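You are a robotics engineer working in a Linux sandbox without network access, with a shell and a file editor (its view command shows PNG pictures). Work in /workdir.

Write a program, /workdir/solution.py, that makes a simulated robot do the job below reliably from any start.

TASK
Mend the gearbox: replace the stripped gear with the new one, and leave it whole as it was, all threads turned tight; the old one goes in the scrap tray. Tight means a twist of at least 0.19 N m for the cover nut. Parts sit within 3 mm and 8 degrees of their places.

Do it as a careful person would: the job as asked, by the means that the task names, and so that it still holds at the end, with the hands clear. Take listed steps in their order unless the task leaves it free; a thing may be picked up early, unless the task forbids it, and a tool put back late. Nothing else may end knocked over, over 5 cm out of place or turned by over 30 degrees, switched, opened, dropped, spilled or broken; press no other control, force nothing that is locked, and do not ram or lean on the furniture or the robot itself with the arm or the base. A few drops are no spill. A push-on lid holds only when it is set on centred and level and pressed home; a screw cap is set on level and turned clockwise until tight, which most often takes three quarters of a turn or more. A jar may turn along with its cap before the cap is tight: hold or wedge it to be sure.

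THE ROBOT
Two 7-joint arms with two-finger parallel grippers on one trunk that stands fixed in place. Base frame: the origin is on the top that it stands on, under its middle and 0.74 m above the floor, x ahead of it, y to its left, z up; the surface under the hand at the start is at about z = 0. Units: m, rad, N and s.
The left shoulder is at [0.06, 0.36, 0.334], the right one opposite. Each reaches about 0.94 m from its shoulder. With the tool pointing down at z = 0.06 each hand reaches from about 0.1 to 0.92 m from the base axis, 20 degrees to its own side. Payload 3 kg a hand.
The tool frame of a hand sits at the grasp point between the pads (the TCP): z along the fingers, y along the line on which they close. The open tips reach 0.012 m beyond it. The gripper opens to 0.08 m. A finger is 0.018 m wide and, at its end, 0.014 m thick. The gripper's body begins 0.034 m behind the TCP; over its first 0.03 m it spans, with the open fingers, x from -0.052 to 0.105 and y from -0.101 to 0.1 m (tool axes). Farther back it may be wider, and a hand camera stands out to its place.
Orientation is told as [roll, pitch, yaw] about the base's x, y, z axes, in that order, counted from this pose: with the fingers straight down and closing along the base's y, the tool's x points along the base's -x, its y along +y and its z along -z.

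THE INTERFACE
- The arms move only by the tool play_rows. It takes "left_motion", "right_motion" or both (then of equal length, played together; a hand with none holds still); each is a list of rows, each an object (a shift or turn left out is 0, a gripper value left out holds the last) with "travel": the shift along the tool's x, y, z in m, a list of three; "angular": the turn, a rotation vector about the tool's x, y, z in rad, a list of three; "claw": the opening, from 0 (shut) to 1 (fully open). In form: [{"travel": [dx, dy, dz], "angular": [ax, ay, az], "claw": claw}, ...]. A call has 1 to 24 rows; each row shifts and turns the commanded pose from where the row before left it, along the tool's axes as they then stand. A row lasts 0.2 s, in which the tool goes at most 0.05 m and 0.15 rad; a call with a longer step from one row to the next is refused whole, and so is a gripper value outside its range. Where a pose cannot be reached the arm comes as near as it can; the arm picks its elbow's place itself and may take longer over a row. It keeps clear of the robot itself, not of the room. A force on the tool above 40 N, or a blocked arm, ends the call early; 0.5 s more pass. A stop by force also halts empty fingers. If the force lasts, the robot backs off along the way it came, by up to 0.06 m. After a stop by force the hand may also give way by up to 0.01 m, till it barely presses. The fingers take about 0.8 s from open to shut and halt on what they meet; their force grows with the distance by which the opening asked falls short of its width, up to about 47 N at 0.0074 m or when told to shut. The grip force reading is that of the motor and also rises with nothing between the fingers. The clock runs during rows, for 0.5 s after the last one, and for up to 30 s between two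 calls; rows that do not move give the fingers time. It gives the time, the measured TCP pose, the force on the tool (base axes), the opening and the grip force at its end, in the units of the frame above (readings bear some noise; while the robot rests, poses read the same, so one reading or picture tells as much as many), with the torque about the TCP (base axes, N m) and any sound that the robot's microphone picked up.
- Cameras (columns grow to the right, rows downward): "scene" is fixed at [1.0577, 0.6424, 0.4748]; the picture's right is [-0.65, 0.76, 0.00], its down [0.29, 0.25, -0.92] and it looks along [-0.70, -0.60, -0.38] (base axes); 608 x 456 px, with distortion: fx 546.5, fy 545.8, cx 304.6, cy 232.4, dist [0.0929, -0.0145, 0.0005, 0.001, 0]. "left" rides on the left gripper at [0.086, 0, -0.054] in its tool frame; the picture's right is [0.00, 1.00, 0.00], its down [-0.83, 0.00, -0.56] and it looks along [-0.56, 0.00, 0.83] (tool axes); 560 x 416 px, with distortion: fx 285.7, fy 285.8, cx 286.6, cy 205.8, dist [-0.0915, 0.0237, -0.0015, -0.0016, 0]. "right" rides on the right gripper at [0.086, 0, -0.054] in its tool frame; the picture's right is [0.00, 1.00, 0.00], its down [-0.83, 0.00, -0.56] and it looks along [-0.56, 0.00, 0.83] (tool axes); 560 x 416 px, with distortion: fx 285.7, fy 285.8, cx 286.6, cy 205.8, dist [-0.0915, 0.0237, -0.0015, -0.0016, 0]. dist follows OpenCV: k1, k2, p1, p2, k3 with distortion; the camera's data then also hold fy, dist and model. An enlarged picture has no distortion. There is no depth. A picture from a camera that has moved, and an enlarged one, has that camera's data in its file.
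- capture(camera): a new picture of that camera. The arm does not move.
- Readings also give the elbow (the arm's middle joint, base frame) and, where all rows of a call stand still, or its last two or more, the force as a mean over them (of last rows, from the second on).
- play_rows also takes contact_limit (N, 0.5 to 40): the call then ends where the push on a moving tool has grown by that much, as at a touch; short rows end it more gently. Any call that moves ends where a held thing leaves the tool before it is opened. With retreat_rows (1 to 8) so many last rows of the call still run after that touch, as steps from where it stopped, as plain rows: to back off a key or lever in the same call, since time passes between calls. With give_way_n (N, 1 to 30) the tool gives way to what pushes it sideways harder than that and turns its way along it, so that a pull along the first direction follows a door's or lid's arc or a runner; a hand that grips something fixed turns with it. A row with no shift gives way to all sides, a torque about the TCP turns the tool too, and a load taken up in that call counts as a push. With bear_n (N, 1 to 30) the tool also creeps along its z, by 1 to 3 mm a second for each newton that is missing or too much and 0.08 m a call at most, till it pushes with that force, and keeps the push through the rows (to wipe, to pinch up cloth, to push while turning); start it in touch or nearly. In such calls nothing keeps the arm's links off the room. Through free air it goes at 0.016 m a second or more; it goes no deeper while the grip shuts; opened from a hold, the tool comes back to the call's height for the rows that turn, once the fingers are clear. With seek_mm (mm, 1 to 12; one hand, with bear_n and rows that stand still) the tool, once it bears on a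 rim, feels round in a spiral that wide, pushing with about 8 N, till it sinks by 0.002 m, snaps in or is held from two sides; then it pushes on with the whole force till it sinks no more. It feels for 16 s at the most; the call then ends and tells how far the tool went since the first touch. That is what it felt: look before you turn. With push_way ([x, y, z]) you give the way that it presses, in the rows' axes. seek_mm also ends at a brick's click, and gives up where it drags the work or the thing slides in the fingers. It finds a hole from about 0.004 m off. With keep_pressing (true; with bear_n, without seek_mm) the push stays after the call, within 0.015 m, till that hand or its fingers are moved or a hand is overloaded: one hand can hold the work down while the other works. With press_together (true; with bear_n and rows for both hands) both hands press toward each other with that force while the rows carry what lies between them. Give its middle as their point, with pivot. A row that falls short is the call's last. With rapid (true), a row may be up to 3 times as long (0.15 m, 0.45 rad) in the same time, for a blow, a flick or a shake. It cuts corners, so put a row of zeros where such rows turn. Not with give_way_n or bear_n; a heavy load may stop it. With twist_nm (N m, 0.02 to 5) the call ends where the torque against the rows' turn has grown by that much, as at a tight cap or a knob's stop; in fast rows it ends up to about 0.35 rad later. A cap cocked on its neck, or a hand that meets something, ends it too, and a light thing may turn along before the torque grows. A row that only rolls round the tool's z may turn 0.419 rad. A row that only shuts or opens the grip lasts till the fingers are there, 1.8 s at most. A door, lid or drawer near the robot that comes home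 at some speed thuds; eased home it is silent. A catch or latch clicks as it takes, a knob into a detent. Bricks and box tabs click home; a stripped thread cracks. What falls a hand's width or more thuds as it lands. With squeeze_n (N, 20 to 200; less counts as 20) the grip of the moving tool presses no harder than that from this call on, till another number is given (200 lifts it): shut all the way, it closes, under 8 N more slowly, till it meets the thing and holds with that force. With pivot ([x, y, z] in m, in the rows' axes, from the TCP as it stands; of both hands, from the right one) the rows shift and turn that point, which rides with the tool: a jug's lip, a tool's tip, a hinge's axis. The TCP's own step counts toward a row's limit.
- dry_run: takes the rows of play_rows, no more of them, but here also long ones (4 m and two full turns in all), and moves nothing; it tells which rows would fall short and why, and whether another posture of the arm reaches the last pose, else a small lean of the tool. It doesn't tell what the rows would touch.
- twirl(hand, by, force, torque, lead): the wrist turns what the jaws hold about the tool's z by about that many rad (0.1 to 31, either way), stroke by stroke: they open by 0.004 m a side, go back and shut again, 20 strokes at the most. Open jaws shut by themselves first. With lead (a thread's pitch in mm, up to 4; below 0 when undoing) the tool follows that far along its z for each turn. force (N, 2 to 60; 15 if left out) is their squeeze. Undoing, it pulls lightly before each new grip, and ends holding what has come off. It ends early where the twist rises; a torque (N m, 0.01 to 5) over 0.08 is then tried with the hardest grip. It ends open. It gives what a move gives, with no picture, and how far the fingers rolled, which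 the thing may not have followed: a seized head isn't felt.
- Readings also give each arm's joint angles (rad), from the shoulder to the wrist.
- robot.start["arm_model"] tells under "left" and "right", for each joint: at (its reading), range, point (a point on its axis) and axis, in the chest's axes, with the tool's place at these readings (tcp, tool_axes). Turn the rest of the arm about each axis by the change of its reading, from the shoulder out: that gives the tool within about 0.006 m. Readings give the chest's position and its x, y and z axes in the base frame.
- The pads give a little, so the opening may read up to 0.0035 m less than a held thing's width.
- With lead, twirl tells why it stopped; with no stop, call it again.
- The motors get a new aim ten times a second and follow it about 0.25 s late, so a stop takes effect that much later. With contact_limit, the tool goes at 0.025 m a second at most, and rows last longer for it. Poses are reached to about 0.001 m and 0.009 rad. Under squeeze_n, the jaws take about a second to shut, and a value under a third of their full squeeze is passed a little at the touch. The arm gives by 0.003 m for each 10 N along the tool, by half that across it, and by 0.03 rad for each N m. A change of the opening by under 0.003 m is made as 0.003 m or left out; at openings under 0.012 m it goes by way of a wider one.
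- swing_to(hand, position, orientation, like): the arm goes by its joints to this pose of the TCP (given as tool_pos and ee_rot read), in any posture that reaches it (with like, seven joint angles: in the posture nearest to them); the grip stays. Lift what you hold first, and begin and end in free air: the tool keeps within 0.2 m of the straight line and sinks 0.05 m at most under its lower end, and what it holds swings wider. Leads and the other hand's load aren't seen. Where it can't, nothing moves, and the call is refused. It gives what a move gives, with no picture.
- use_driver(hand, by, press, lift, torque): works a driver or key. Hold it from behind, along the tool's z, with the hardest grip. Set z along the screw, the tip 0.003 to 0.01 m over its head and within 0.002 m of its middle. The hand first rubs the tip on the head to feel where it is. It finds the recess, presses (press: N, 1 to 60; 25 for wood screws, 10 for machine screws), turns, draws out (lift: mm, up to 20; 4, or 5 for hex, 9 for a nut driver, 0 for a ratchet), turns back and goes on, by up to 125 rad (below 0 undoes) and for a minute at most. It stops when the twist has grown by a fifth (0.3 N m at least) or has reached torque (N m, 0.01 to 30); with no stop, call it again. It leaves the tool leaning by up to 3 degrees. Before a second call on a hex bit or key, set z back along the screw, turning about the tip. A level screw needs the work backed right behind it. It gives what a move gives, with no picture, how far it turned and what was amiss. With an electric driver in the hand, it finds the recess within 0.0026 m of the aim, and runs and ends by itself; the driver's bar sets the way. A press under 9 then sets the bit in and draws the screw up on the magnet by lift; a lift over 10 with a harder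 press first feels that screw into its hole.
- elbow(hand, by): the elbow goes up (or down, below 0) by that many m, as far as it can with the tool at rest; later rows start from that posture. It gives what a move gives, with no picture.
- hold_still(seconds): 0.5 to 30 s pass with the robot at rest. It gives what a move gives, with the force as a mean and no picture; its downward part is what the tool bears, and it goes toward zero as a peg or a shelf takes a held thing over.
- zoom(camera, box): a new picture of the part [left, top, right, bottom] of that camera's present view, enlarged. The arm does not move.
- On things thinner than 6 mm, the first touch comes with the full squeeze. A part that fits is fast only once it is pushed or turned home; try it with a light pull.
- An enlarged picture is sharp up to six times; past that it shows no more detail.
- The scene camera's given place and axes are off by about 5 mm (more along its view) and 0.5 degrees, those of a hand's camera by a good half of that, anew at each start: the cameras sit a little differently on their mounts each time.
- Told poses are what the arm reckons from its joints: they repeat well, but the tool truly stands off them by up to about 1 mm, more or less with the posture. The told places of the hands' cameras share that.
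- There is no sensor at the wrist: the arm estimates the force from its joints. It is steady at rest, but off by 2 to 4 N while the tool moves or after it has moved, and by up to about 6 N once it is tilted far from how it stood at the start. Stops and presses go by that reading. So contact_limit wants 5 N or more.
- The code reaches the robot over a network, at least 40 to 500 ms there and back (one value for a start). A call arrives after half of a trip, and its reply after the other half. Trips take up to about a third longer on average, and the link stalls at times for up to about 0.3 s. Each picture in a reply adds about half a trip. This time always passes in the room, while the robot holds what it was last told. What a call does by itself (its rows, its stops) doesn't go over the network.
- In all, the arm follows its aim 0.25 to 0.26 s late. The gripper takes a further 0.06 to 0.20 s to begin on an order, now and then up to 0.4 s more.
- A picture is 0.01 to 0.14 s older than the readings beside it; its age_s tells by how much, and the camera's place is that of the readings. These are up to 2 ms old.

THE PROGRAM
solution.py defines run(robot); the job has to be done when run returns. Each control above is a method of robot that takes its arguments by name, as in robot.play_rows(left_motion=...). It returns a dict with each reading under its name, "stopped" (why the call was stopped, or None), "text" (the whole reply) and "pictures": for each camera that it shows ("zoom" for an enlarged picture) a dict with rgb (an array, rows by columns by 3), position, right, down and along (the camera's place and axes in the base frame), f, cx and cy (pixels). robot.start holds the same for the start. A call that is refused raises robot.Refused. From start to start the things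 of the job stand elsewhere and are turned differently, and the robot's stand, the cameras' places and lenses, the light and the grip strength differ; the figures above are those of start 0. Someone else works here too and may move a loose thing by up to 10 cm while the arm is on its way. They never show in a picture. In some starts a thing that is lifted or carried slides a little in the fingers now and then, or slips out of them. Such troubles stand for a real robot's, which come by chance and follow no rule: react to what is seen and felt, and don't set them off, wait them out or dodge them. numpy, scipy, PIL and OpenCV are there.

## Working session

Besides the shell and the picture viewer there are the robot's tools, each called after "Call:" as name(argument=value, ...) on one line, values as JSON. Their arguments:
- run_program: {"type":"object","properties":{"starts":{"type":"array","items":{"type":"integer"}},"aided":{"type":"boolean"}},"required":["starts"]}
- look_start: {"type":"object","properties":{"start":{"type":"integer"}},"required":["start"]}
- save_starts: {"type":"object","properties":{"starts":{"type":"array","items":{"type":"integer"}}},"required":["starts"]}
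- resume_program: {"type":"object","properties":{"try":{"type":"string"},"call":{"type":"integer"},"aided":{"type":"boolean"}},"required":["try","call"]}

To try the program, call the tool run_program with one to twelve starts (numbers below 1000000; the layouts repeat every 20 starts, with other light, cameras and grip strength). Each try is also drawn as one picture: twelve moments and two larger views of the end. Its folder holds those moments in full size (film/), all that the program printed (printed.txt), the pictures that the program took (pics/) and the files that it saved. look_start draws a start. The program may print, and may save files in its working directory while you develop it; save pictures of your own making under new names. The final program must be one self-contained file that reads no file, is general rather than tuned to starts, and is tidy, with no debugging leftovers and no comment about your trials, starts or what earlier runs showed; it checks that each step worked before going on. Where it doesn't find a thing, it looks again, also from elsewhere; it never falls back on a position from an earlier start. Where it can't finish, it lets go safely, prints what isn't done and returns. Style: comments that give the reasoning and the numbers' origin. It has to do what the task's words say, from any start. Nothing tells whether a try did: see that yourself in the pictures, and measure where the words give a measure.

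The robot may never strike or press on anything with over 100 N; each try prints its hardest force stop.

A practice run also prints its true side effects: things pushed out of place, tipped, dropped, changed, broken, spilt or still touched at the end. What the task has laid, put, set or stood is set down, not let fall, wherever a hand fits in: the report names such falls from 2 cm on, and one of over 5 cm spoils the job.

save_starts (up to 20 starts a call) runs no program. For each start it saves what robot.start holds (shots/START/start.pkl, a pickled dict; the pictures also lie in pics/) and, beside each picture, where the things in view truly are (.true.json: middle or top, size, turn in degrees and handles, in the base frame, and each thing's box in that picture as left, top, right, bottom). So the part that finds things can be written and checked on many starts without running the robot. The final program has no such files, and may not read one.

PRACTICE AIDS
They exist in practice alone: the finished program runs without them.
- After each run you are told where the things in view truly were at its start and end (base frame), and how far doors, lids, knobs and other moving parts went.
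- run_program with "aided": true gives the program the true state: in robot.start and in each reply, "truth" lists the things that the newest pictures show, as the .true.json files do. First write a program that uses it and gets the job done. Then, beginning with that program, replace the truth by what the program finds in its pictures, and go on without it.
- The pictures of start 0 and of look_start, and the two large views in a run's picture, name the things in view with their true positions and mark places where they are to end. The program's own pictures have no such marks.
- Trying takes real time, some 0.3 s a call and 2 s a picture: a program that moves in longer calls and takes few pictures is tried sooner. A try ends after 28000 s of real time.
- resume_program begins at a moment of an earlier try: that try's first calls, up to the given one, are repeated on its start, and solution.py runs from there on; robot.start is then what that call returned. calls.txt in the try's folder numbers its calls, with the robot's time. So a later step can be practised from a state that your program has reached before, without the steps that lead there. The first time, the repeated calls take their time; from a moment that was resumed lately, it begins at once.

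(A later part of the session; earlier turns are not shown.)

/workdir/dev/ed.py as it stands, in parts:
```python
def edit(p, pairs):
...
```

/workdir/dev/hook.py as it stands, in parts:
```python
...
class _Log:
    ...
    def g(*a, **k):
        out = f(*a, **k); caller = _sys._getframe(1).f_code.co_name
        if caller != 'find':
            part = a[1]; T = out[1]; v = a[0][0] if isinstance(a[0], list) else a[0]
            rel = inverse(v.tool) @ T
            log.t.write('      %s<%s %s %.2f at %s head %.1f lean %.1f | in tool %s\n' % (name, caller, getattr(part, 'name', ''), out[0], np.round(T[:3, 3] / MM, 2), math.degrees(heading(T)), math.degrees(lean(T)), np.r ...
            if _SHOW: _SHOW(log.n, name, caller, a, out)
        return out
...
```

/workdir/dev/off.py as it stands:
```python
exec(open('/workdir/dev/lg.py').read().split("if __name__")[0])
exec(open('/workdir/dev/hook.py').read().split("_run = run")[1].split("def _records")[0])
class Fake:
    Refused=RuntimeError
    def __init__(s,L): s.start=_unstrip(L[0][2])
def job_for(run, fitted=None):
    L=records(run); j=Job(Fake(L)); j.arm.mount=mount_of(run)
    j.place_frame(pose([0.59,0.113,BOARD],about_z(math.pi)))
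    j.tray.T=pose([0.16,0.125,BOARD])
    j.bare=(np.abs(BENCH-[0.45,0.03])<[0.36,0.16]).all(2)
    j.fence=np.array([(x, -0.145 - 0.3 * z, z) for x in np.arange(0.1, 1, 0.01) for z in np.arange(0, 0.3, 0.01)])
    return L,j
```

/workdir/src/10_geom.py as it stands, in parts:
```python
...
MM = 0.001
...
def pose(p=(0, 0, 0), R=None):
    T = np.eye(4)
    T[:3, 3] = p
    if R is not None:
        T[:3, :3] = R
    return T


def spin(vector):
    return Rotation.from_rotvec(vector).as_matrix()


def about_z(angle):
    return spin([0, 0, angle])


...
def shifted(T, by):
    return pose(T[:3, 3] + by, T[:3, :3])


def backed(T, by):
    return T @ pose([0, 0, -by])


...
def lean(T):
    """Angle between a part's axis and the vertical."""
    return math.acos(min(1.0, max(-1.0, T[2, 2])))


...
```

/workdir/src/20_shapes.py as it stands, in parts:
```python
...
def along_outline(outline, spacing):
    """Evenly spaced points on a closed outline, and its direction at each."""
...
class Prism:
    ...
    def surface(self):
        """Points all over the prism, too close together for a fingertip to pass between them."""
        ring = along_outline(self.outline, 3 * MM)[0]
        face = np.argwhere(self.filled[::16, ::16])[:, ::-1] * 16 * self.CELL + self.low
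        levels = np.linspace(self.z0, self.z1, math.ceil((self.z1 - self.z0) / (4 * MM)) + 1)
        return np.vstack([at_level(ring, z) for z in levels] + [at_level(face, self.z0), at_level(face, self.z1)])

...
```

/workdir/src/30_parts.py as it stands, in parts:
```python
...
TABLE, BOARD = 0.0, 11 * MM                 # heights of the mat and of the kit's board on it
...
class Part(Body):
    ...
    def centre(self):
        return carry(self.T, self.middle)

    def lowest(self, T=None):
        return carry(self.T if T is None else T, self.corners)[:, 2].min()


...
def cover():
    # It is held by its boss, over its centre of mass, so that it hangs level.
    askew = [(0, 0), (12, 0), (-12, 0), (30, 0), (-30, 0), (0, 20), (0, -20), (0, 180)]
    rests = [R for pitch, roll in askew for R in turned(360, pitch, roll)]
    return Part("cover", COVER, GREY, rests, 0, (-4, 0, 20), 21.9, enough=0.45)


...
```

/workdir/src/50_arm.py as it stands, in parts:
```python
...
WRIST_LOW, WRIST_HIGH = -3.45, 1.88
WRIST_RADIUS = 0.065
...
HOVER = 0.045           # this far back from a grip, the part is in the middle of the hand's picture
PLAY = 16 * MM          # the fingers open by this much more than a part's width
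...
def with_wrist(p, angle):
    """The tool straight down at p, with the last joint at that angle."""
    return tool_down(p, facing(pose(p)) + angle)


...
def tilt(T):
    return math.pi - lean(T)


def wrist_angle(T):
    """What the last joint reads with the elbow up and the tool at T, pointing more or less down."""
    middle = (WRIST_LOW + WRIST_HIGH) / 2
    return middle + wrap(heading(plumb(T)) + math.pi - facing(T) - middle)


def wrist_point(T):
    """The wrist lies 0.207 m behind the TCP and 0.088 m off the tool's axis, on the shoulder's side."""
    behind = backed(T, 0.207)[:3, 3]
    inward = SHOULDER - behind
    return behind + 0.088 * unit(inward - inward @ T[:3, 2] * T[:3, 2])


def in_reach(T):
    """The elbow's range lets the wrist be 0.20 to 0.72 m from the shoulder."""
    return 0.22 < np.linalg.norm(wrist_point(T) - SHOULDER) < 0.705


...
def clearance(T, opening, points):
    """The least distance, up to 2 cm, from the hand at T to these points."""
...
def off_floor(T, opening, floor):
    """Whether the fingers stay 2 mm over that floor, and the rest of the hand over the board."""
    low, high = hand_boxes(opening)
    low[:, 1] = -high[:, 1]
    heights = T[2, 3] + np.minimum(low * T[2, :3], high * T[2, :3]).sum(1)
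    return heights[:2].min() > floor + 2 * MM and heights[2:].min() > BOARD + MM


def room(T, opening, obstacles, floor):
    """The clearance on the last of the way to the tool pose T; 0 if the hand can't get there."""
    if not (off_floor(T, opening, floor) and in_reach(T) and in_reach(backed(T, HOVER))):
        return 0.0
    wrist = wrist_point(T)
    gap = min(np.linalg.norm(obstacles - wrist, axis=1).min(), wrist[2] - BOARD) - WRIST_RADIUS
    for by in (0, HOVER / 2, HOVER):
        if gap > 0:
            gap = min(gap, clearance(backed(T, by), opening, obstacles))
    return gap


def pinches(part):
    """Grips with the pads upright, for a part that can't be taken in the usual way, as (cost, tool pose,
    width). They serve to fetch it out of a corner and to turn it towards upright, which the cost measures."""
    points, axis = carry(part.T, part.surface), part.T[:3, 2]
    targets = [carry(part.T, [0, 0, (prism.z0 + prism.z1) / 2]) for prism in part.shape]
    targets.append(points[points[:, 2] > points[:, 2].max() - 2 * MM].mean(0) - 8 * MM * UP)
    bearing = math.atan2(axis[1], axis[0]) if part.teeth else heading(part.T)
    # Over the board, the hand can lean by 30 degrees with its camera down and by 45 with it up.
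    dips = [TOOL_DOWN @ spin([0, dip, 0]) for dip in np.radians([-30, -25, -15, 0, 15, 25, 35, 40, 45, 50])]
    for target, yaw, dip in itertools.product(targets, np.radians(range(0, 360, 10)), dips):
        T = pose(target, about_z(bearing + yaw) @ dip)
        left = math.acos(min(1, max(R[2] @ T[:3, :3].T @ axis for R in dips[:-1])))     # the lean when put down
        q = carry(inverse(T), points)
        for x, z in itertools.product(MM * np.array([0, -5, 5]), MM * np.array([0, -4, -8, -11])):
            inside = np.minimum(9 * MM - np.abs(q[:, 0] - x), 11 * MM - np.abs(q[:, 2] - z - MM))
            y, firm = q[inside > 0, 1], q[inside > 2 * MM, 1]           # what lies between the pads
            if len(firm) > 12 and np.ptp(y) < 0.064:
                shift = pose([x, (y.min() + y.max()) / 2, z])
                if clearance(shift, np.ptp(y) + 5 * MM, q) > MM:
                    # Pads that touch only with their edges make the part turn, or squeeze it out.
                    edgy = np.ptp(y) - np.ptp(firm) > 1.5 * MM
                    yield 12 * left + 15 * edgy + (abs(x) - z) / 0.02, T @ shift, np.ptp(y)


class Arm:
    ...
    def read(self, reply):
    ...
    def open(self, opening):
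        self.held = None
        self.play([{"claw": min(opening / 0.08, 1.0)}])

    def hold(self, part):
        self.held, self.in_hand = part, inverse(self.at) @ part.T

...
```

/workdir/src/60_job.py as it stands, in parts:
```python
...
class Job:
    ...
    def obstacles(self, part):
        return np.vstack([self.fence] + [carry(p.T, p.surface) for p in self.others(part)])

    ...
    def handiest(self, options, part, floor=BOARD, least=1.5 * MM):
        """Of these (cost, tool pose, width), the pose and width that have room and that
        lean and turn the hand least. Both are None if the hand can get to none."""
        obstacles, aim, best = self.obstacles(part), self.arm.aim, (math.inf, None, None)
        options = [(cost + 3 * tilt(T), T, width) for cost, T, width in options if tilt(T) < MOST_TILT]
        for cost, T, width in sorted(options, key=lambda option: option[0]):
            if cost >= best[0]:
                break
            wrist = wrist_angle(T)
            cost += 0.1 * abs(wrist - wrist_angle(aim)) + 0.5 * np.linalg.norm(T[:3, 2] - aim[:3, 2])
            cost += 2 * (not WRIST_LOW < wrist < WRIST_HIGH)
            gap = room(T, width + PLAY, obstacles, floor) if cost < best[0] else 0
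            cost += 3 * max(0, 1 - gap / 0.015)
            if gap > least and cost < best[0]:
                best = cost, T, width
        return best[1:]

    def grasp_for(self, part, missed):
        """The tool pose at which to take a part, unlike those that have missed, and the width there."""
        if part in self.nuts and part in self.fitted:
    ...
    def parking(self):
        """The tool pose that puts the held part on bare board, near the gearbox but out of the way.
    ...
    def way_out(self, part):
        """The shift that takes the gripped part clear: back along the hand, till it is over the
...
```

```bash
cd /workdir; cat > dev/t9.py <<'E'
exec(open('/workdir/dev/off.py').read())
L,j=job_for('013_start4')
def settle(p,R,xy,floor): p.T=pose([0,0,0],R); p.T=shifted(p.T,np.r_[xy-p.centre()[:2],floor-p.lowest()]); j.fitted.discard(p)
def trial(p,deg,az,xy,floor):
    settle(p,about_z(math.radians(az))@spin([0,math.radians(deg),0]),np.array(xy),floor)
    j.arm.held=None; j.arm.aim=j.arm.at=with_wrist([0.55,0.05,0.2],0)
    t=time.time(); g,w=j.grasp_for(p,[]); t1=time.time()-t
    if g is None: print(p.name,deg,az,xy,'NO GRASP %.1fs'%t1,flush=True); return
    j.arm.aim=j.arm.at=g; j.arm.opening=w; j.arm.hold(p); way=j.way_out(p)
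    t=time.time(); T=j.parking(); t2=time.time()-t
    print('%s %d az %d %s: tilt %.0f %s w %.0f q7 %.1f bend %.0f way %s (%.0fs) -> park %s tilt %.0f lean %.0f (%.0fs)'%(p.name[:6],deg,az,xy,math.degrees(tilt(g)),'up' if g[2,0]>0 else 'dn',w/MM,wrist_angle(g),180-math.degrees(lean(j.arm.in_hand)),np.round(way/MM),t1,np.round(T[:3,3]/MM),math.degrees(tilt(T)),math.degrees(lean(T@j.arm.in_hand)),t2),flush=True)
if sys.argv[1]=='nut':
  n=j.nuts[1]
  for xy,f in (((0.631,0.081),0.021),((0.6,0.07),0.021),((0.6,0.15),0.021),((0.58,-0.02),BOARD)):
    for deg in (0,65,90,180):
      for az in (0,45,90,270)[:1 if deg in(0,180) else 4]: trial(n,deg,az,xy,f)
else:
  for p in (*j.nuts,j.cover): j.fitted.discard(p)
  j.nuts[0].T=pose([0.46,0,BOARD]); j.nuts[1].T=pose([0.71,0,BOARD])
  for az,xy in ((0,(0.59,0.035)),(20,(0.59,0.0)),(180,(0.59,0.195))): trial(j.cover,0,az,xy,BOARD)
  j.cover.T=pose([0.3,0,BOARD])
  for p,degs in ((j.output,(0,136,180)),(j.old,(0,126))):
    for xy in ((0.6,0.033),(0.58,-0.04)):
      for deg in degs:
        for az in (0,45,90,270)[:1 if deg in(0,180) else 4]: trial(p,deg,az,xy,BOARD)
    p.T=None
E
export OMP_NUM_THREADS=1 OPENBLAS_NUM_THREADS=1; (timeout 560 python3 dev/t9.py nut > /tmp/a.txt 2>&1 &  timeout 560 python3 dev/t9.py gear > /tmp/b.txt 2>&1; wait); cat /tmp/a.txt /tmp/b.txt
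```

```text
second 0 az 0 (0.631, 0.081): tilt 45 up w 25 q7 -1.1 bend 45 way [ -0. -27.  13.] (49s) -> park [530.  -8.  33.] tilt 45 lean 0 (9s)
second 65 az 0 (0.631, 0.081): tilt 40 up w 27 q7 -1.1 bend 71 way [ -0. -26.  15.] (28s) -> park [590. -32.  36.] tilt 21 lean 50 (2s)
second 65 az 45 (0.631, 0.081): tilt 40 up w 31 q7 -1.0 bend 93 way [  2. -26.  15.] (31s) -> park [590. -20.  33.] tilt 18 lean 75 (1s)
second 65 az 90 (0.631, 0.081): tilt 40 up w 24 q7 -1.1 bend 105 way [ -0. -26.  15.] (31s) -> park [386. 100.  28.] tilt 44 lean 61 (6s)
second 65 az 270 (0.631, 0.081): tilt 40 up w 25 q7 -1.1 bend 25 way [ -0. -19.  23.] (5s) -> park [590.  -8.  43.] tilt 25 lean 0 (2s)
second 90 az 0 (0.631, 0.081): tilt 40 up w 25 q7 -0.9 bend 84 way [  3. -19.  23.] (38s) -> park [662.  -8.  36.] tilt 23 lean 60 (2s)
second 90 az 45 (0.631, 0.081): tilt 35 up w 30 q7 -1.0 bend 112 way [  3. -29.   8.] (41s) -> park [590. -20.  36.] tilt 21 lean 91 (1s)
second 90 az 90 (0.631, 0.081): tilt 40 up w 24 q7 -1.1 bend 130 way [ -0. -26.  15.] (39s) -> park [386. 124.  32.] tilt 46 lean 84 (5s)
second 90 az 270 (0.631, 0.081): tilt 45 up w 25 q7 -1.1 bend 45 way [ -0. -21.  21.] (4s) -> park [542.  -8.  39.] tilt 34 lean 11 (6s)
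second 180 az 0 (0.631, 0.081): tilt 50 up w 25 q7 -1.1 bend 130 way [ -0. -23.  19.] (18s) -> park [482. -32.  33.] tilt 29 lean 101 (5s)
second 0 az 0 (0.6, 0.07): tilt 35 up w 25 q7 -1.1 bend 35 way [ -0. -17.  25.] (38s) -> park [542.  -8.  37.] tilt 35 lean 0 (5s)
second 65 az 0 (0.6, 0.07): tilt 35 up w 17 q7 -0.7 bend 58 way [  6. -16.  25.] (24s) -> park [590. -32.  41.] tilt 29 lean 29 (2s)
second 65 az 45 (0.6, 0.07): tilt 35 up w 27 q7 -1.2 bend 93 way [ -1. -17.  25.] (26s) -> park [590. -32.  38.] tilt 35 lean 58 (1s)
second 65 az 90 (0.6, 0.07): tilt 35 up w 24 q7 -1.1 bend 100 way [ -0. -17.  25.] (24s) -> park [386. 112.  36.] tilt 52 lean 48 (4s)
second 65 az 270 (0.6, 0.07): tilt 35 up w 25 q7 -1.1 bend 30 way [ -0. -17.  25.] (2s) -> park [542.  -8.  40.] tilt 30 lean 0 (6s)
second 90 az 0 (0.6, 0.07): tilt 35 up w 26 q7 -0.7 bend 79 way [  6. -16.  25.] (25s) -> park [518.  -8.  35.] tilt 21 lean 58 (1s)
second 90 az 45 (0.6, 0.07): tilt 35 up w 25 q7 -1.3 bend 120 way [ -4. -17.  25.] (30s) -> park [590. -20.  35.] tilt 26 lean 93 (1s)
second 90 az 90 (0.6, 0.07): tilt 35 up w 15 q7 -1.1 bend 125 way [ -0. -17.  25.] (29s) -> park [386. 136.  27.] tilt 44 lean 81 (5s)
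second 90 az 270 (0.6, 0.07): tilt 45 up w 25 q7 -1.1 bend 45 way [ -0. -21.  21.] (3s) -> park [542.  -8.  35.] tilt 31 lean 14 (5s)
cover 0 az 0 (0.59, 0.035): tilt 25 up w 59 q7 -1.0 bend 25 way [ -0. -13.  27.] (7s) -> park [566. -44.  33.] tilt 25 lean 0 (1s)
cover 0 az 20 (0.59, 0.0): tilt 15 up w 60 q7 -0.4 bend 15 way [ 4. -7. 29.] (6s) -> park [386.  76.  33.] tilt 15 lean 0 (1s)
cover 0 az 180 (0.59, 0.195): tilt 15 dn w 60 q7 -1.1 bend 15 way [-1.  8. 29.] (6s) -> park [566. -44.  33.] tilt 15 lean 0 (0s)
output 0 az 0 (0.6, 0.033): tilt 15 dn w 21 q7 1.8 bend 15 way [-3. -7. 29.] (13s) -> park [590. -20.  36.] tilt 15 lean 0 (2s)
output 136 az 0 (0.6, 0.033): tilt 35 up w 44 q7 -0.5 bend 113 way [  9. -15.  25.] (9s) -> park [410. 148.  47.] tilt 41 lean 72 (2s)
output 136 az 45 (0.6, 0.033): tilt 0 dn w 53 q7 1.9 bend 136 way [-0. -0. 30.] (11s) -> park [614. -20.  36.] tilt 23 lean 113 (1s)
output 136 az 90 (0.6, 0.033): tilt 15 up w 46 q7 -1.0 bend 151 way [-0. -8. 29.] (12s) -> park [386. 112.  64.] tilt 52 lean 99 (7s)
output 136 az 270 (0.6, 0.033): tilt 30 dn w 52 q7 1.8 bend 107 way [ -5. -14.  26.] (5s) -> park [386. 124.  51.] tilt 55 lean 52 (2s)
output 180 az 0 (0.6, 0.033): tilt 30 dn w 55 q7 1.8 bend 150 way [ -5. -14.  26.] (7s) -> park [386. 160.  45.] tilt 55 lean 95 (3s)
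output 0 az 0 (0.58, -0.04): tilt 0 dn w 20 q7 -0.1 bend 0 way [-0. -0. 30.] (0s) -> park [590. -20.  34.] tilt 0 lean 0 (1s)
output 136 az 0 (0.58, -0.04): tilt 30 dn w 55 q7 -2.5 bend 106 way [15. -0. 26.] (5s) -> park [386. 124.  32.] tilt 46 lean 60 (2s)
output 136 az 45 (0.58, -0.04): tilt 30 dn w 55 q7 -1.9 bend 106 way [12.  9. 26.] (6s) -> park [386. 160.  33.] tilt 46 lean 60 (3s)
output 136 az 90 (0.58, -0.04): tilt 35 up w 52 q7 1.9 bend 102 way [ 6. 16. 25.] (6s) -> park [386. 160.  53.] tilt 38 lean 65 (4s)
output 136 az 270 (0.58, -0.04): tilt 15 dn w 53 q7 1.7 bend 123 way [-4. -7. 29.] (6s) -> park [566. -20.  36.] tilt 29 lean 93 (1s)
output 180 az 0 (0.58, -0.04): tilt 30 dn w 54 q7 -0.0 bend 150 way [-11.  10.  26.] (9s) -> park [386. 136.  37.] tilt 52 lean 98 (2s)
stripp 0 az 0 (0.6, 0.033): tilt 0 dn w 14 q7 2.1 bend 0 way [-0. -0. 30.] (0s) -> park [590. -20.  43.] tilt 0 lean 0 (0s)
stripp 126 az 0 (0.6, 0.033): tilt 35 up w 47 q7 -0.5 bend 104 way [  9. -15.  25.] (11s) -> park [542. -20.  47.] tilt 38 lean 67 (1s)
stripp 126 az 45 (0.6, 0.033): tilt 0 dn w 48 q7 1.9 bend 126 way [-0. -0. 30.] (13s) -> park [386. 148.  39.] tilt 35 lean 91 (3s)
stripp 126 az 90 (0.6, 0.033): tilt 15 up w 43 q7 -1.0 bend 141 way [-0. -8. 29.] (13s) -> park [386. 112.  59.] tilt 52 lean 89 (7s)
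stripp 126 az 270 (0.6, 0.033): tilt 30 dn w 47 q7 1.8 bend 97 way [ -5. -14.  26.] (6s) -> park [386. 124.  43.] tilt 55 lean 42 (2s)
stripp 0 az 0 (0.58, -0.04): tilt 0 dn w 14 q7 -0.1 bend 0 way [-0. -0. 30.] (0s) -> park [590. -20.  43.] tilt 0 lean 0 (0s)
stripp 126 az 0 (0.58, -0.04): tilt 30 dn w 50 q7 -2.5 bend 96 way [15. -0. 26.] (7s) -> park [386. 124.  30.] tilt 44 lean 52 (2s)
stripp 126 az 45 (0.58, -0.04): tilt 30 dn w 50 q7 -1.7 bend 96 way [11. 11. 26.] (6s) -> park [386. 160.  30.] tilt 44 lean 52 (3s)
stripp 126 az 90 (0.58, -0.04): tilt 15 dn w 50 q7 -0.9 bend 111 way [ 0.  8. 29.] (7s) -> park [386. 124.  32.] tilt 46 lean 65 (2s)
stripp 126 az 270 (0.58, -0.04): tilt 15 dn w 50 q7 1.9 bend 112 way [-3. -7. 29.] (6s) -> park [566. -32.  34.] tilt 32 lean 80 (1s)
```

```bash
cd /workdir; python3 - <<'E'
exec(open('dev/ed.py').read())
edit('src/20_shapes.py',[("        ring = along_outline(self.outline, 3 * MM)[0]\n        face","        ring = along_outline(cv2.convexHull(self.outline.astype(np.float32))[:, 0], 3 * MM)[0]\n        face")])
edit('src/50_arm.py',[
(("    if not (off_floor(T, opening, floor) and in_reach(T)","def pinches"),'''    # A few of the points are enough to rule most poses out.
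    if not (off_floor(T, opening, floor) and clearance(T, opening, obstacles[::23]) > 0
            and in_reach(T) and in_reach(backed(T, HOVER))):
        return 0.0
    wrist = wrist_point(T)
    at_wrist = min(np.linalg.norm(obstacles - wrist, axis=1).min(), wrist[2] - BOARD) - WRIST_RADIUS
    return min(at_wrist, *(clearance(backed(T, by), opening, obstacles) for by in (0, HOVER / 2, HOVER)))


'''),
('''                    edgy = np.ptp(y) - np.ptp(firm) > 1.5 * MM
                    yield 12 * left + 15 * edgy + (abs(x) - z) / 0.02, T @ shift, np.ptp(y)
''','''                    edgy = max(0, (np.ptp(y) - np.ptp(firm)) / MM - 0.6)
                    yield 12 * left + 8 * min(edgy, 2) + (abs(x) - z) / 0.01, T @ shift, np.ptp(y)
'''),
])
edit('src/60_job.py',[
('''            wrist = wrist_angle(T)
            cost += 0.1 * abs(wrist - wrist_angle(aim)) + 0.5 * np.linalg.norm(T[:3, 2] - aim[:3, 2])
            cost += 2 * (not WRIST_LOW < wrist < WRIST_HIGH)
            gap = room(T, width + PLAY, obstacles, floor) if cost < best[0] else 0
            cost += 3 * max(0, 1 - gap / 0.015)
            if gap > least and cost < best[0]:
                best = cost, T, width
''','''            gap = room(T, width + PLAY, obstacles, floor)
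            if gap > least:
                wrist = wrist_angle(T)
                cost += 0.1 * abs(wrist - wrist_angle(aim)) + 0.5 * np.linalg.norm(T[:3, 2] - aim[:3, 2])
                cost += 2 * (not WRIST_LOW < wrist < WRIST_HIGH) + 3 * max(0, 1 - gap / 0.015)
                if cost < best[0]:
                    best = cost, T, width
'''),
])
E
cat >> dev/hook.py <<'E'

# ---- slip injector ----
class _Slippery:
    """Opens the claw in mid-carry now and then, to imitate a slip."""
    def __init__(s, robot, p, seed, most, only=None):
        s.r, s.p, s.dice, s.most, s.only = robot, p, np.random.default_rng(seed), most, only
        s.start, s.Refused, s.left, s.was = robot.start, robot.Refused, None, None
    def __getattr__(s, name): return getattr(s.r, name)
    def play_rows(s, **kw):
        arm, rows = _JOB.arm, kw.get('left_motion')
        if arm.held is not s.was:
            s.was = arm.held
            go = arm.held is not None and s.most > 0 and s.dice.random() < s.p and (s.only is None or any(o in arm.held.name for o in s.only))
            s.left = int(s.dice.integers(5, 48)) if go else None
        if rows and s.left is not None and arm.held is not None and 'claw' not in rows[0] and 'bear_n' not in kw:
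            if s.left < len(rows) and arm.held.lowest() > BOARD + 4 * MM or s.left < len(rows) and s.left > 2:
                k = s.left; s.left = None; s.most -= 1
                rows = [dict(r) for r in rows[:k + 3]] + [{}]
                rows[k]['claw'] = min(1.0, (arm.opening + 0.012) / 0.08)
                s.r.play_rows(**{**kw, 'left_motion': rows[:24]})
                r = s.r.play_rows(left_motion=[{'claw': 0.0}])
                print('  [injected slip of the %s at %s]' % (arm.held.name, np.round(r['left_tool_pos'], 3)))
                return {**r, 'stopped': 'injected'}
            s.left = max(s.left - len(rows), 0)
        return s.r.play_rows(**kw)
_INJECT, _JOB = None, None
_job_init, _logged_run = Job.__init__, run
def _init(self, robot):
    global _JOB
    _JOB = self; _job_init(self, robot)
Job.__init__ = _init
def run(robot):
    if _INJECT:
        seed = int(abs(robot.start['left_tool_pos'][0]) * 1e4 + robot.start['pictures']['left']['f'] * 100) + _INJECT[0]
        robot = _Slippery(robot, _INJECT[1], seed, *_INJECT[2:])
    _logged_run(robot)
E
sed -i 's/^    for name in (.refine., .find., .tooth_phase.): _watch(log, name)/&\n    _gf = Job.grasp_for\n    def gf(self, part, missed):\n        g, w = _gf(self, part, missed); log.t.write("      grasp %s lean %.0f at %s: %s\\n" % (part.name, math.degrees(lean(part.T)), np.round(part.centre() \/ MM), None if g is None else "%s tilt %.0f cam %.2f q7 %.2f w %.1f" % (np.round(g[:3, 3] \/ MM), math.degrees(tilt(g)), g[2, 0], wrist_angle(g), w \/ MM))); return g, w\n    Job.grasp_for = gf/' dev/hook.py
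export OMP_NUM_THREADS=1 OPENBLAS_NUM_THREADS=1; (timeout 100 python3 dev/t9.py nut > /tmp/a.txt 2>&1 &  timeout 100 python3 dev/t9.py gear > /tmp/b.txt 2>&1; wait); cat /tmp/a.txt /tmp/b.txt | cut -c1-130; dev/build.sh dev
```

```text
second 0 az 0 (0.631, 0.081): tilt 45 up w 25 q7 -1.1 bend 45 way [ -0. -27.  13.] (4s) -> park [530.  -8.  33.] tilt 45 lean 0 (4
second 65 az 0 (0.631, 0.081): tilt 45 up w 30 q7 -1.1 bend 73 way [ -0. -27.  13.] (3s) -> park [638. -20.  33.] tilt 15 lean 58 
second 65 az 45 (0.631, 0.081): tilt 40 up w 31 q7 -1.0 bend 93 way [  2. -26.  15.] (3s) -> park [590. -20.  33.] tilt 18 lean 75
second 65 az 90 (0.631, 0.081): tilt 45 up w 25 q7 -1.1 bend 110 way [ -0. -27.  13.] (3s) -> park [386. 124.  29.] tilt 44 lean 6
second 65 az 270 (0.631, 0.081): tilt 40 up w 25 q7 -1.1 bend 25 way [ -0. -19.  23.] (3s) -> park [590.  -8.  37.] tilt 25 lean 0
second 90 az 0 (0.631, 0.081): tilt 40 up w 25 q7 -0.9 bend 84 way [  3. -19.  23.] (4s) -> park [614. -20.  34.] tilt 18 lean 66 
second 90 az 45 (0.631, 0.081): tilt 40 up w 31 q7 -1.0 bend 114 way [  2. -26.  15.] (3s) -> park [590. -32.  35.] tilt 18 lean 9
second 90 az 90 (0.631, 0.081): tilt 40 up w 15 q7 -1.1 bend 130 way [ -0. -26.  15.] (4s) -> park [386. 100.  27.] tilt 44 lean 8
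second 90 az 270 (0.631, 0.081): tilt 50 up w 25 q7 -1.1 bend 40 way [ -0. -23.  19.] (3s) -> park [590.  -8.  34.] tilt 29 lean 1
second 180 az 0 (0.631, 0.081): tilt 50 up w 25 q7 -1.1 bend 130 way [ -0. -23.  19.] (3s) -> park [482. -32.  33.] tilt 29 lean 1
second 0 az 0 (0.6, 0.07): tilt 35 up w 25 q7 -1.1 bend 35 way [ -0. -17.  25.] (5s) -> park [542.  -8.  37.] tilt 35 lean 0 (3s)
second 65 az 0 (0.6, 0.07): tilt 40 up w 17 q7 -0.7 bend 58 way [  7. -18.  23.] (3s) -> park [542. -20.  41.] tilt 29 lean 29 (1s
second 65 az 45 (0.6, 0.07): tilt 35 up w 27 q7 -1.2 bend 93 way [ -1. -17.  25.] (3s) -> park [590. -32.  38.] tilt 35 lean 58 (1
second 65 az 90 (0.6, 0.07): tilt 35 up w 25 q7 -1.1 bend 100 way [ -0. -17.  25.] (3s) -> park [386. 112.  35.] tilt 49 lean 51 (
second 65 az 270 (0.6, 0.07): tilt 35 up w 25 q7 -1.1 bend 30 way [ -0. -17.  25.] (2s) -> park [542.  -8.  40.] tilt 30 lean 0 (3
second 90 az 0 (0.6, 0.07): tilt 40 up w 26 q7 -0.7 bend 77 way [  7. -18.  23.] (3s) -> park [518.  -8.  35.] tilt 21 lean 57 (1s
second 90 az 45 (0.6, 0.07): tilt 35 up w 31 q7 -1.0 bend 112 way [  1. -17.  25.] (4s) -> park [590. -32.  34.] tilt 18 lean 94 (
second 90 az 90 (0.6, 0.07): tilt 35 up w 15 q7 -1.1 bend 125 way [ -0. -17.  25.] (3s) -> park [386. 136.  27.] tilt 44 lean 81 (
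second 90 az 270 (0.6, 0.07): tilt 45 up w 25 q7 -1.1 bend 45 way [ -0. -21.  21.] (3s) -> park [542.  -8.  35.] tilt 31 lean 14 (
cover 0 az 0 (0.59, 0.035): tilt 25 up w 60 q7 -1.0 bend 25 way [ -0. -13.  27.] (4s) -> park [566. -44.  33.] tilt 25 lean 0 (0s)
cover 0 az 20 (0.59, 0.0): tilt 15 up w 60 q7 -0.4 bend 15 way [ 4. -7. 29.] (4s) -> park [386.  76.  33.] tilt 15 lean 0 (1s)
cover 0 az 180 (0.59, 0.195): tilt 15 dn w 60 q7 -1.1 bend 15 way [-1.  8. 29.] (4s) -> park [566. -44.  33.] tilt 15 lean 0 (0s)
output 0 az 0 (0.6, 0.033): tilt 25 up w 21 q7 -0.8 bend 25 way [  2. -12.  27.] (5s) -> park [590. -20.  37.] tilt 25 lean 0 (1s)
output 136 az 0 (0.6, 0.033): tilt 35 up w 45 q7 -0.5 bend 113 way [  9. -15.  25.] (3s) -> park [542. -32.  46.] tilt 38 lean 75 
output 136 az 45 (0.6, 0.033): tilt 0 dn w 54 q7 1.9 bend 136 way [-0. -0. 30.] (3s) -> park [614. -20.  36.] tilt 23 lean 113 (0s
output 136 az 90 (0.6, 0.033): tilt 15 up w 49 q7 -1.2 bend 151 way [-1. -8. 29.] (4s) -> park [386. 112.  60.] tilt 52 lean 99 (5
output 136 az 270 (0.6, 0.033): tilt 30 dn w 55 q7 1.8 bend 107 way [ -5. -14.  26.] (4s) -> park [386. 124.  42.] tilt 52 lean 55
output 180 az 0 (0.6, 0.033): tilt 30 dn w 55 q7 1.8 bend 150 way [ -5. -14.  26.] (4s) -> park [386. 160.  45.] tilt 55 lean 95 (
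output 0 az 0 (0.58, -0.04): tilt 0 dn w 20 q7 -0.1 bend 0 way [-0. -0. 30.] (0s) -> park [590. -20.  34.] tilt 0 lean 0 (0s)
output 136 az 0 (0.58, -0.04): tilt 30 dn w 55 q7 -2.5 bend 106 way [15. -0. 26.] (3s) -> park [386. 112.  36.] tilt 49 lean 57 (1
output 136 az 45 (0.58, -0.04): tilt 30 dn w 56 q7 -1.9 bend 106 way [12.  9. 26.] (3s) -> park [374. 124.  36.] tilt 49 lean 57 (
output 136 az 90 (0.58, -0.04): tilt 35 up w 55 q7 1.9 bend 102 way [ 6. 16. 25.] (4s) -> park [386. 160.  44.] tilt 35 lean 67 (2
output 136 az 270 (0.58, -0.04): tilt 15 dn w 54 q7 1.7 bend 123 way [-4. -7. 29.] (3s) -> park [566. -20.  36.] tilt 29 lean 93 (
output 180 az 0 (0.58, -0.04): tilt 25 dn w 55 q7 -0.0 bend 155 way [-10.   8.  27.] (5s) -> park [386. 136.  35.] tilt 49 lean 10
stripp 0 az 0 (0.6, 0.033): tilt 0 dn w 14 q7 2.1 bend 0 way [-0. -0. 30.] (0s) -> park [590. -20.  43.] tilt 0 lean 0 (0s)
stripp 126 az 0 (0.6, 0.033): tilt 35 up w 47 q7 -0.5 bend 104 way [  9. -15.  25.] (4s) -> park [542. -20.  47.] tilt 38 lean 67 
stripp 126 az 45 (0.6, 0.033): tilt 0 dn w 50 q7 1.9 bend 126 way [-0. -0. 30.] (4s) -> park [386. 148.  39.] tilt 35 lean 91 (2s)
stripp 126 az 90 (0.6, 0.033): tilt 15 up w 49 q7 -0.9 bend 141 way [ 1. -8. 29.] (5s) -> park [386. 112.  54.] tilt 55 lean 86 (1
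stripp 126 az 270 (0.6, 0.033): tilt 30 dn w 49 q7 1.8 bend 97 way [ -5. -14.  26.] (5s) -> park [386. 124.  42.] tilt 55 lean 42 
stripp 0 az 0 (0.58, -0.04): tilt 0 dn w 14 q7 -0.1 bend 0 way [-0. -0. 30.] (0s) -> park [590. -20.  43.] tilt 0 lean 0 (0s)
1733 solution.py
```

Call:
run_program(starts=[4], aided=true)

```text
start 4: the program ran to its end; ended at 131 s after 40 calls; force stops 0; side effects: none; picture: runs/017_start4/film.png
truly, at the start (base frame, m): new gear middle [0.784, 0.188, 0.028], turned 163.0 degrees; output gear middle [0.563, 0.113, 0.083], turned -180.0 degrees; gearbox cover middle [0.59, 0.113, 0.106], turned 180.0 degrees; cover nut middle [0.664, 0.113, 0.114], turned -180.0 degrees; cover nut middle [0.516, 0.113, 0.114], turned -180.0 degrees; stripped gear middle [0.599, 0.111, 0.078], turned -180.0 degrees; gearbox leaflet middle [0.489, -0.274, 0.133], turned 172.0 degrees; gearbox kit board middle [0.45, 0.03, 0.011], turned -180.0 degrees; gearbox frame middle [0.59, 0.113, 0.062], turned 180.0 degrees
truly, at the end (base frame, m): new gear middle [0.784, 0.188, 0.028], turned 163.0 degrees; output gear middle [0.563, 0.113, 0.083], turned -180.0 degrees; gearbox cover middle [0.59, 0.113, 0.106], turned 180.0 degrees; cover nut middle [0.664, 0.113, 0.114], turned -180.0 degrees; cover nut middle [0.516, 0.113, 0.114], turned -180.0 degrees; stripped gear middle [0.599, 0.111, 0.078], turned -180.0 degrees; scrap tray top [0.16, 0.125, 0.015], turned -180.0 degrees; gearbox frame middle [0.59, 0.113, 0.062], turned 180.0 degrees; duster middle [0.939, 0.106, 0.017], its own corners [[0.972, 0.078, 0.001], [0.849, 0.043, 0.004], [0.849, 0.072, 0.001], [0.983, 0.211, 0.002]], 33% lying open; gearbox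 leaflet middle [0.489, -0.274, 0.133], turned 172.0 degrees
Stopped, because the new gear is nowhere to be seen. Not done: find the things; take the first nut off; take the second nut off; take the cover off; take the output gear out; put the stripped gear in the tray; fit the new gear; fit the output gear; fit the cover; screw the first nut tight; screw the second nut tight.
calls 40 cpu 75
```

```bash
cd /workdir && ls && wc -l src/*.py && cat runs/017_start4/log.txt | cut -c1-220 | head -80
```

```text
dev
pics
runs
shots
solution.py
src
start0
   96 src/10_geom.py
  112 src/20_shapes.py
  133 src/30_parts.py
  228 src/40_vision.py
  111 src/45_find.py
  293 src/50_arm.py
  657 src/60_job.py
 1630 total
1 [survey] rows 12 | t 3 p 449.9 -299.8 449.9 r 0.000 0.000 0.000 F -1 -0 0 Tz -0.07 w 0.0799 q7 0.199 
2 [ibrate>find_gearbox>look_out] rows 9 | t 6 p 470.2 120.2 300.2 r 0.002 0.000 0.002 F -1 1 -1 Tz 0.13 w 0.0799 q7 0.482 
3 [ibrate>find_gearbox>look_out] capture {'camera': 'left'}
      find<find_gearbox gearbox 0.19 at [857.63 553.08   1.07] head -99.3 lean 8.5 | in tool [-389.26  430.65  299.97]
      find<find_gearbox gearbox 0.65 at [583.53 107.02  11.99] head -0.7 lean 0.2 | in tool [-113.64  -14.44  288.03]
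4 [survey>calibrate] zoom {'camera': 'left', 'box': [136, 99, 415, 306]}
5 [survey>calibrate] rows 11 | t 17 p 583.5 107.0 200.1 r 0.000 -0.004 1.131 F -2 1 -3 Tz 0.04 w 0.0799 q7 1.646 
6 [survey>calibrate] zoom {'camera': 'left', 'box': [120, 6, 484, 276]}
7 [survey>calibrate] rows 14 | t 21 p 583.6 107.2 199.6 r -0.003 -0.002 -0.450 F 0 0 0 Tz -0.12 w 0.0799 q7 0.106 
8 [survey>calibrate] zoom {'camera': 'left', 'box': [43, 0, 504, 342]}
9 [survey>calibrate] rows 14 | t 25 p 583.0 107.0 200.3 r 0.000 0.002 -2.023 F 1 -0 -2 Tz 0.07 w 0.0799 q7 -1.381 
10 [survey>calibrate] zoom {'camera': 'left', 'box': [120, 6, 485, 278]}
11 [survey>calibrate] rows 14 | t 28 p 583.4 106.7 200.2 r 0.000 -0.004 2.686 F 0 -1 -3 Tz 0.03 w 0.0799 q7 -2.85 
12 [survey>calibrate] zoom {'camera': 'left', 'box': [43, 0, 502, 340]}
      find<calibrate gearbox 0.72 at [584.11 107.11  11.9 ] head -0.6 lean 0.1 | in tool [-114.33  -14.35  288.07]
      find<calibrate gearbox 0.57 at [590.39 105.4   13.02] head -0.5 lean 0.1 | in tool [ -0.77  -7.33 187.07]
      find<calibrate gearbox 0.68 at [582.85 110.71  12.43] head -0.6 lean 0.2 | in tool [  2.23   3.56 187.15]
      find<calibrate gearbox 0.52 at [588.27 118.44  13.01] head -0.6 lean 0.3 | in tool [ 12.3    0.24 187.31]
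      find<calibrate gearbox 0.67 at [595.96 113.    12.71] head -0.4 lean 0.2 | in tool [  9.47 -11.14 187.45]
      mount [2.98 3.11 4.37] [-0.0016  0.0045 -0.0027]
      refine<calibrate gearbox 0.67 at [589.42 111.79  11.  ] head -0.2 lean 0.0 | in tool [-119.65   -9.69  288.98]
13 [urvey>search>noting>look_out] rows 24 | t 39 p 479.2 120.0 291.7 r 0.000 0.000 -0.280 F 0 -0 -1 Tz -0.25 w 0.0799 q7 0.086 
14 [urvey>search>noting>look_out] rows 4 | t 40 p 470.2 120.5 300.0 r -0.001 -0.002 -0.005 F 2 1 -1 Tz -0.23 w 0.0799 q7 0.326 
15 [urvey>search>noting>look_out] capture {'camera': 'left'}
16 [survey>search] zoom {'camera': 'left', 'box': [275, 248, 368, 317]}
      find<search new gear 0.79 at [782.41 186.21  10.37] head 35.3 lean 0.1 | in tool [-311.7    67.45  289.77]
17 [survey>search>confirm] rows 14 | t 49 p 782.7 258.4 203.4 r 0.001 -0.004 -1.574 F 0 0 -0 Tz -0.09 w 0.0799 q7 -1.164 
18 [survey>search>confirm] zoom {'camera': 'left', 'box': [224, 156, 339, 242]}
      find<confirm new gear 0.22 at [772.98 183.83  41.91] head 62.1 lean 79.8 | in tool [-74.35  -9.54 161.6 ]
19 [urvey>search>noting>look_out] rows 14 | t 57 p 500.2 120.0 300.3 r -0.004 0.002 3.142 F 1 0 -3 Tz -0.05 w 0.0799 q7 -2.285 
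20 [urvey>search>noting>look_out] capture {'camera': 'left'}
21 [survey>search] zoom {'camera': 'left', 'box': [291, 299, 384, 368]}
      find<search new gear 0.17 at [64.91 16.4  70.56] head -159.5 lean 147.5 | in tool [-435.48  104.52  228.95]
22 [survey>search] zoom {'camera': 'left', 'box': [150, 284, 243, 353]}
      find<search new gear 0.13 at [125.42 267.91  35.97] head 92.8 lean 52.4 | in tool [-374.84 -146.76  264.88]
23 [survey>search] zoom {'camera': 'left', 'box': [155, 296, 248, 365]}
      find<search new gear 0.11 at [ 38.65 269.2   19.1 ] head 141.9 lean 69.4 | in tool [-461.61 -148.04  281.7 ]
24 [urvey>search>noting>look_out] rows 14 | t 76 p 620.2 200.5 299.3 r -0.004 0.002 -1.605 F -2 0 -2 Tz -0.16 w 0.0799 q7 -1.121 
25 [urvey>search>noting>look_out] capture {'camera': 'left'}
26 [survey>search] zoom {'camera': 'left', 'box': [356, 57, 487, 155]}
      find<search new gear 0.21 at [781.89 189.93  24.91] head -168.2 lean 32.4 | in tool [ -5.39 163.46 273.49]
27 [survey>search] zoom {'camera': 'left', 'box': [82, 79, 205, 171]}
      find<search new gear 0.18 at [475.74 182.12  36.74] head -156.5 lean 93.7 | in tool [ -24.02 -142.28  263.3 ]
28 [survey>search] zoom {'camera': 'left', 'box': [264, 92, 385, 182]}
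      find<search new gear 0.18 at [658.39 168.55  40.03] head -50.4 lean 70.9 | in tool [-31.07  40.72 258.99]
29 [urvey>search>noting>look_out] rows 23 | t 96 p 649.8 39.1 300.7 r 0.002 0.002 1.201 F -1 1 -0 Tz -0.06 w 0.0799 q7 1.869 
30 [urvey>search>noting>look_out] capture {'camera': 'left'}
31 [survey>search] zoom {'camera': 'left', 'box': [188, 190, 281, 259]}
      find<search new gear 0.81 at [783.94 186.18  10.89] head 35.4 lean 0.0 | in tool [-185.72  -72.75  289.53]
32 [survey>search>confirm] rows 22 | t 106 p 784.3 257.3 204.9 r 0.002 -0.007 -1.569 F -0 1 -2 Tz -0.05 w 0.0799 q7 -1.105 
33 [survey>search>confirm] zoom {'camera': 'left', 'box': [223, 154, 338, 240]}
      find<confirm new gear 0.21 at [773.13 185.3   43.89] head 48.1 lean 79.6 | in tool [-71.15 -11.33 161.38]
34 [urvey>search>noting>look_out] rows 14 | t 115 p 760.2 150.3 299.9 r -0.002 0.002 3.138 F -1 -0 -2 Tz -0.13 w 0.0799 q7 -2.501 
35 [urvey>search>noting>look_out] capture {'camera': 'left'}
36 [survey>search] zoom {'camera': 'left', 'box': [174, 17, 323, 127]}
      find<search new gear 0.72 at [782.81 188.01   9.21] head -24.4 lean 11.1 | in tool [ 22.55 -36.85 290.8 ]
37 [survey>search>confirm] rows 14 | t 124 p 785.4 257.4 203.0 r -0.006 0.000 -1.578 F 1 -1 -0 Tz 0.23 w 0.0799 q7 -1.11 
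38 [survey>search>confirm] zoom {'camera': 'left', 'box': [226, 156, 341, 241]}
      find<confirm new gear 0.22 at [812.64 166.91   8.28] head -97.9 lean 87.9 | in tool [-90.65  29.15 194.37]
39 [withdraw] rows 1 | t 130 p 785.4 257.3 203.0 r -0.006 0.000 -1.580 F 1 -1 -0 Tz 0.22 w 0.0799 q7 -1.11 
40 [withdraw] rows 5 | t 131 p 785.0 257.2 279.8 r -0.003 0.000 -1.573 F 1 1 -2 Tz -0.1 w 0.0799 q7 -1.131 
```

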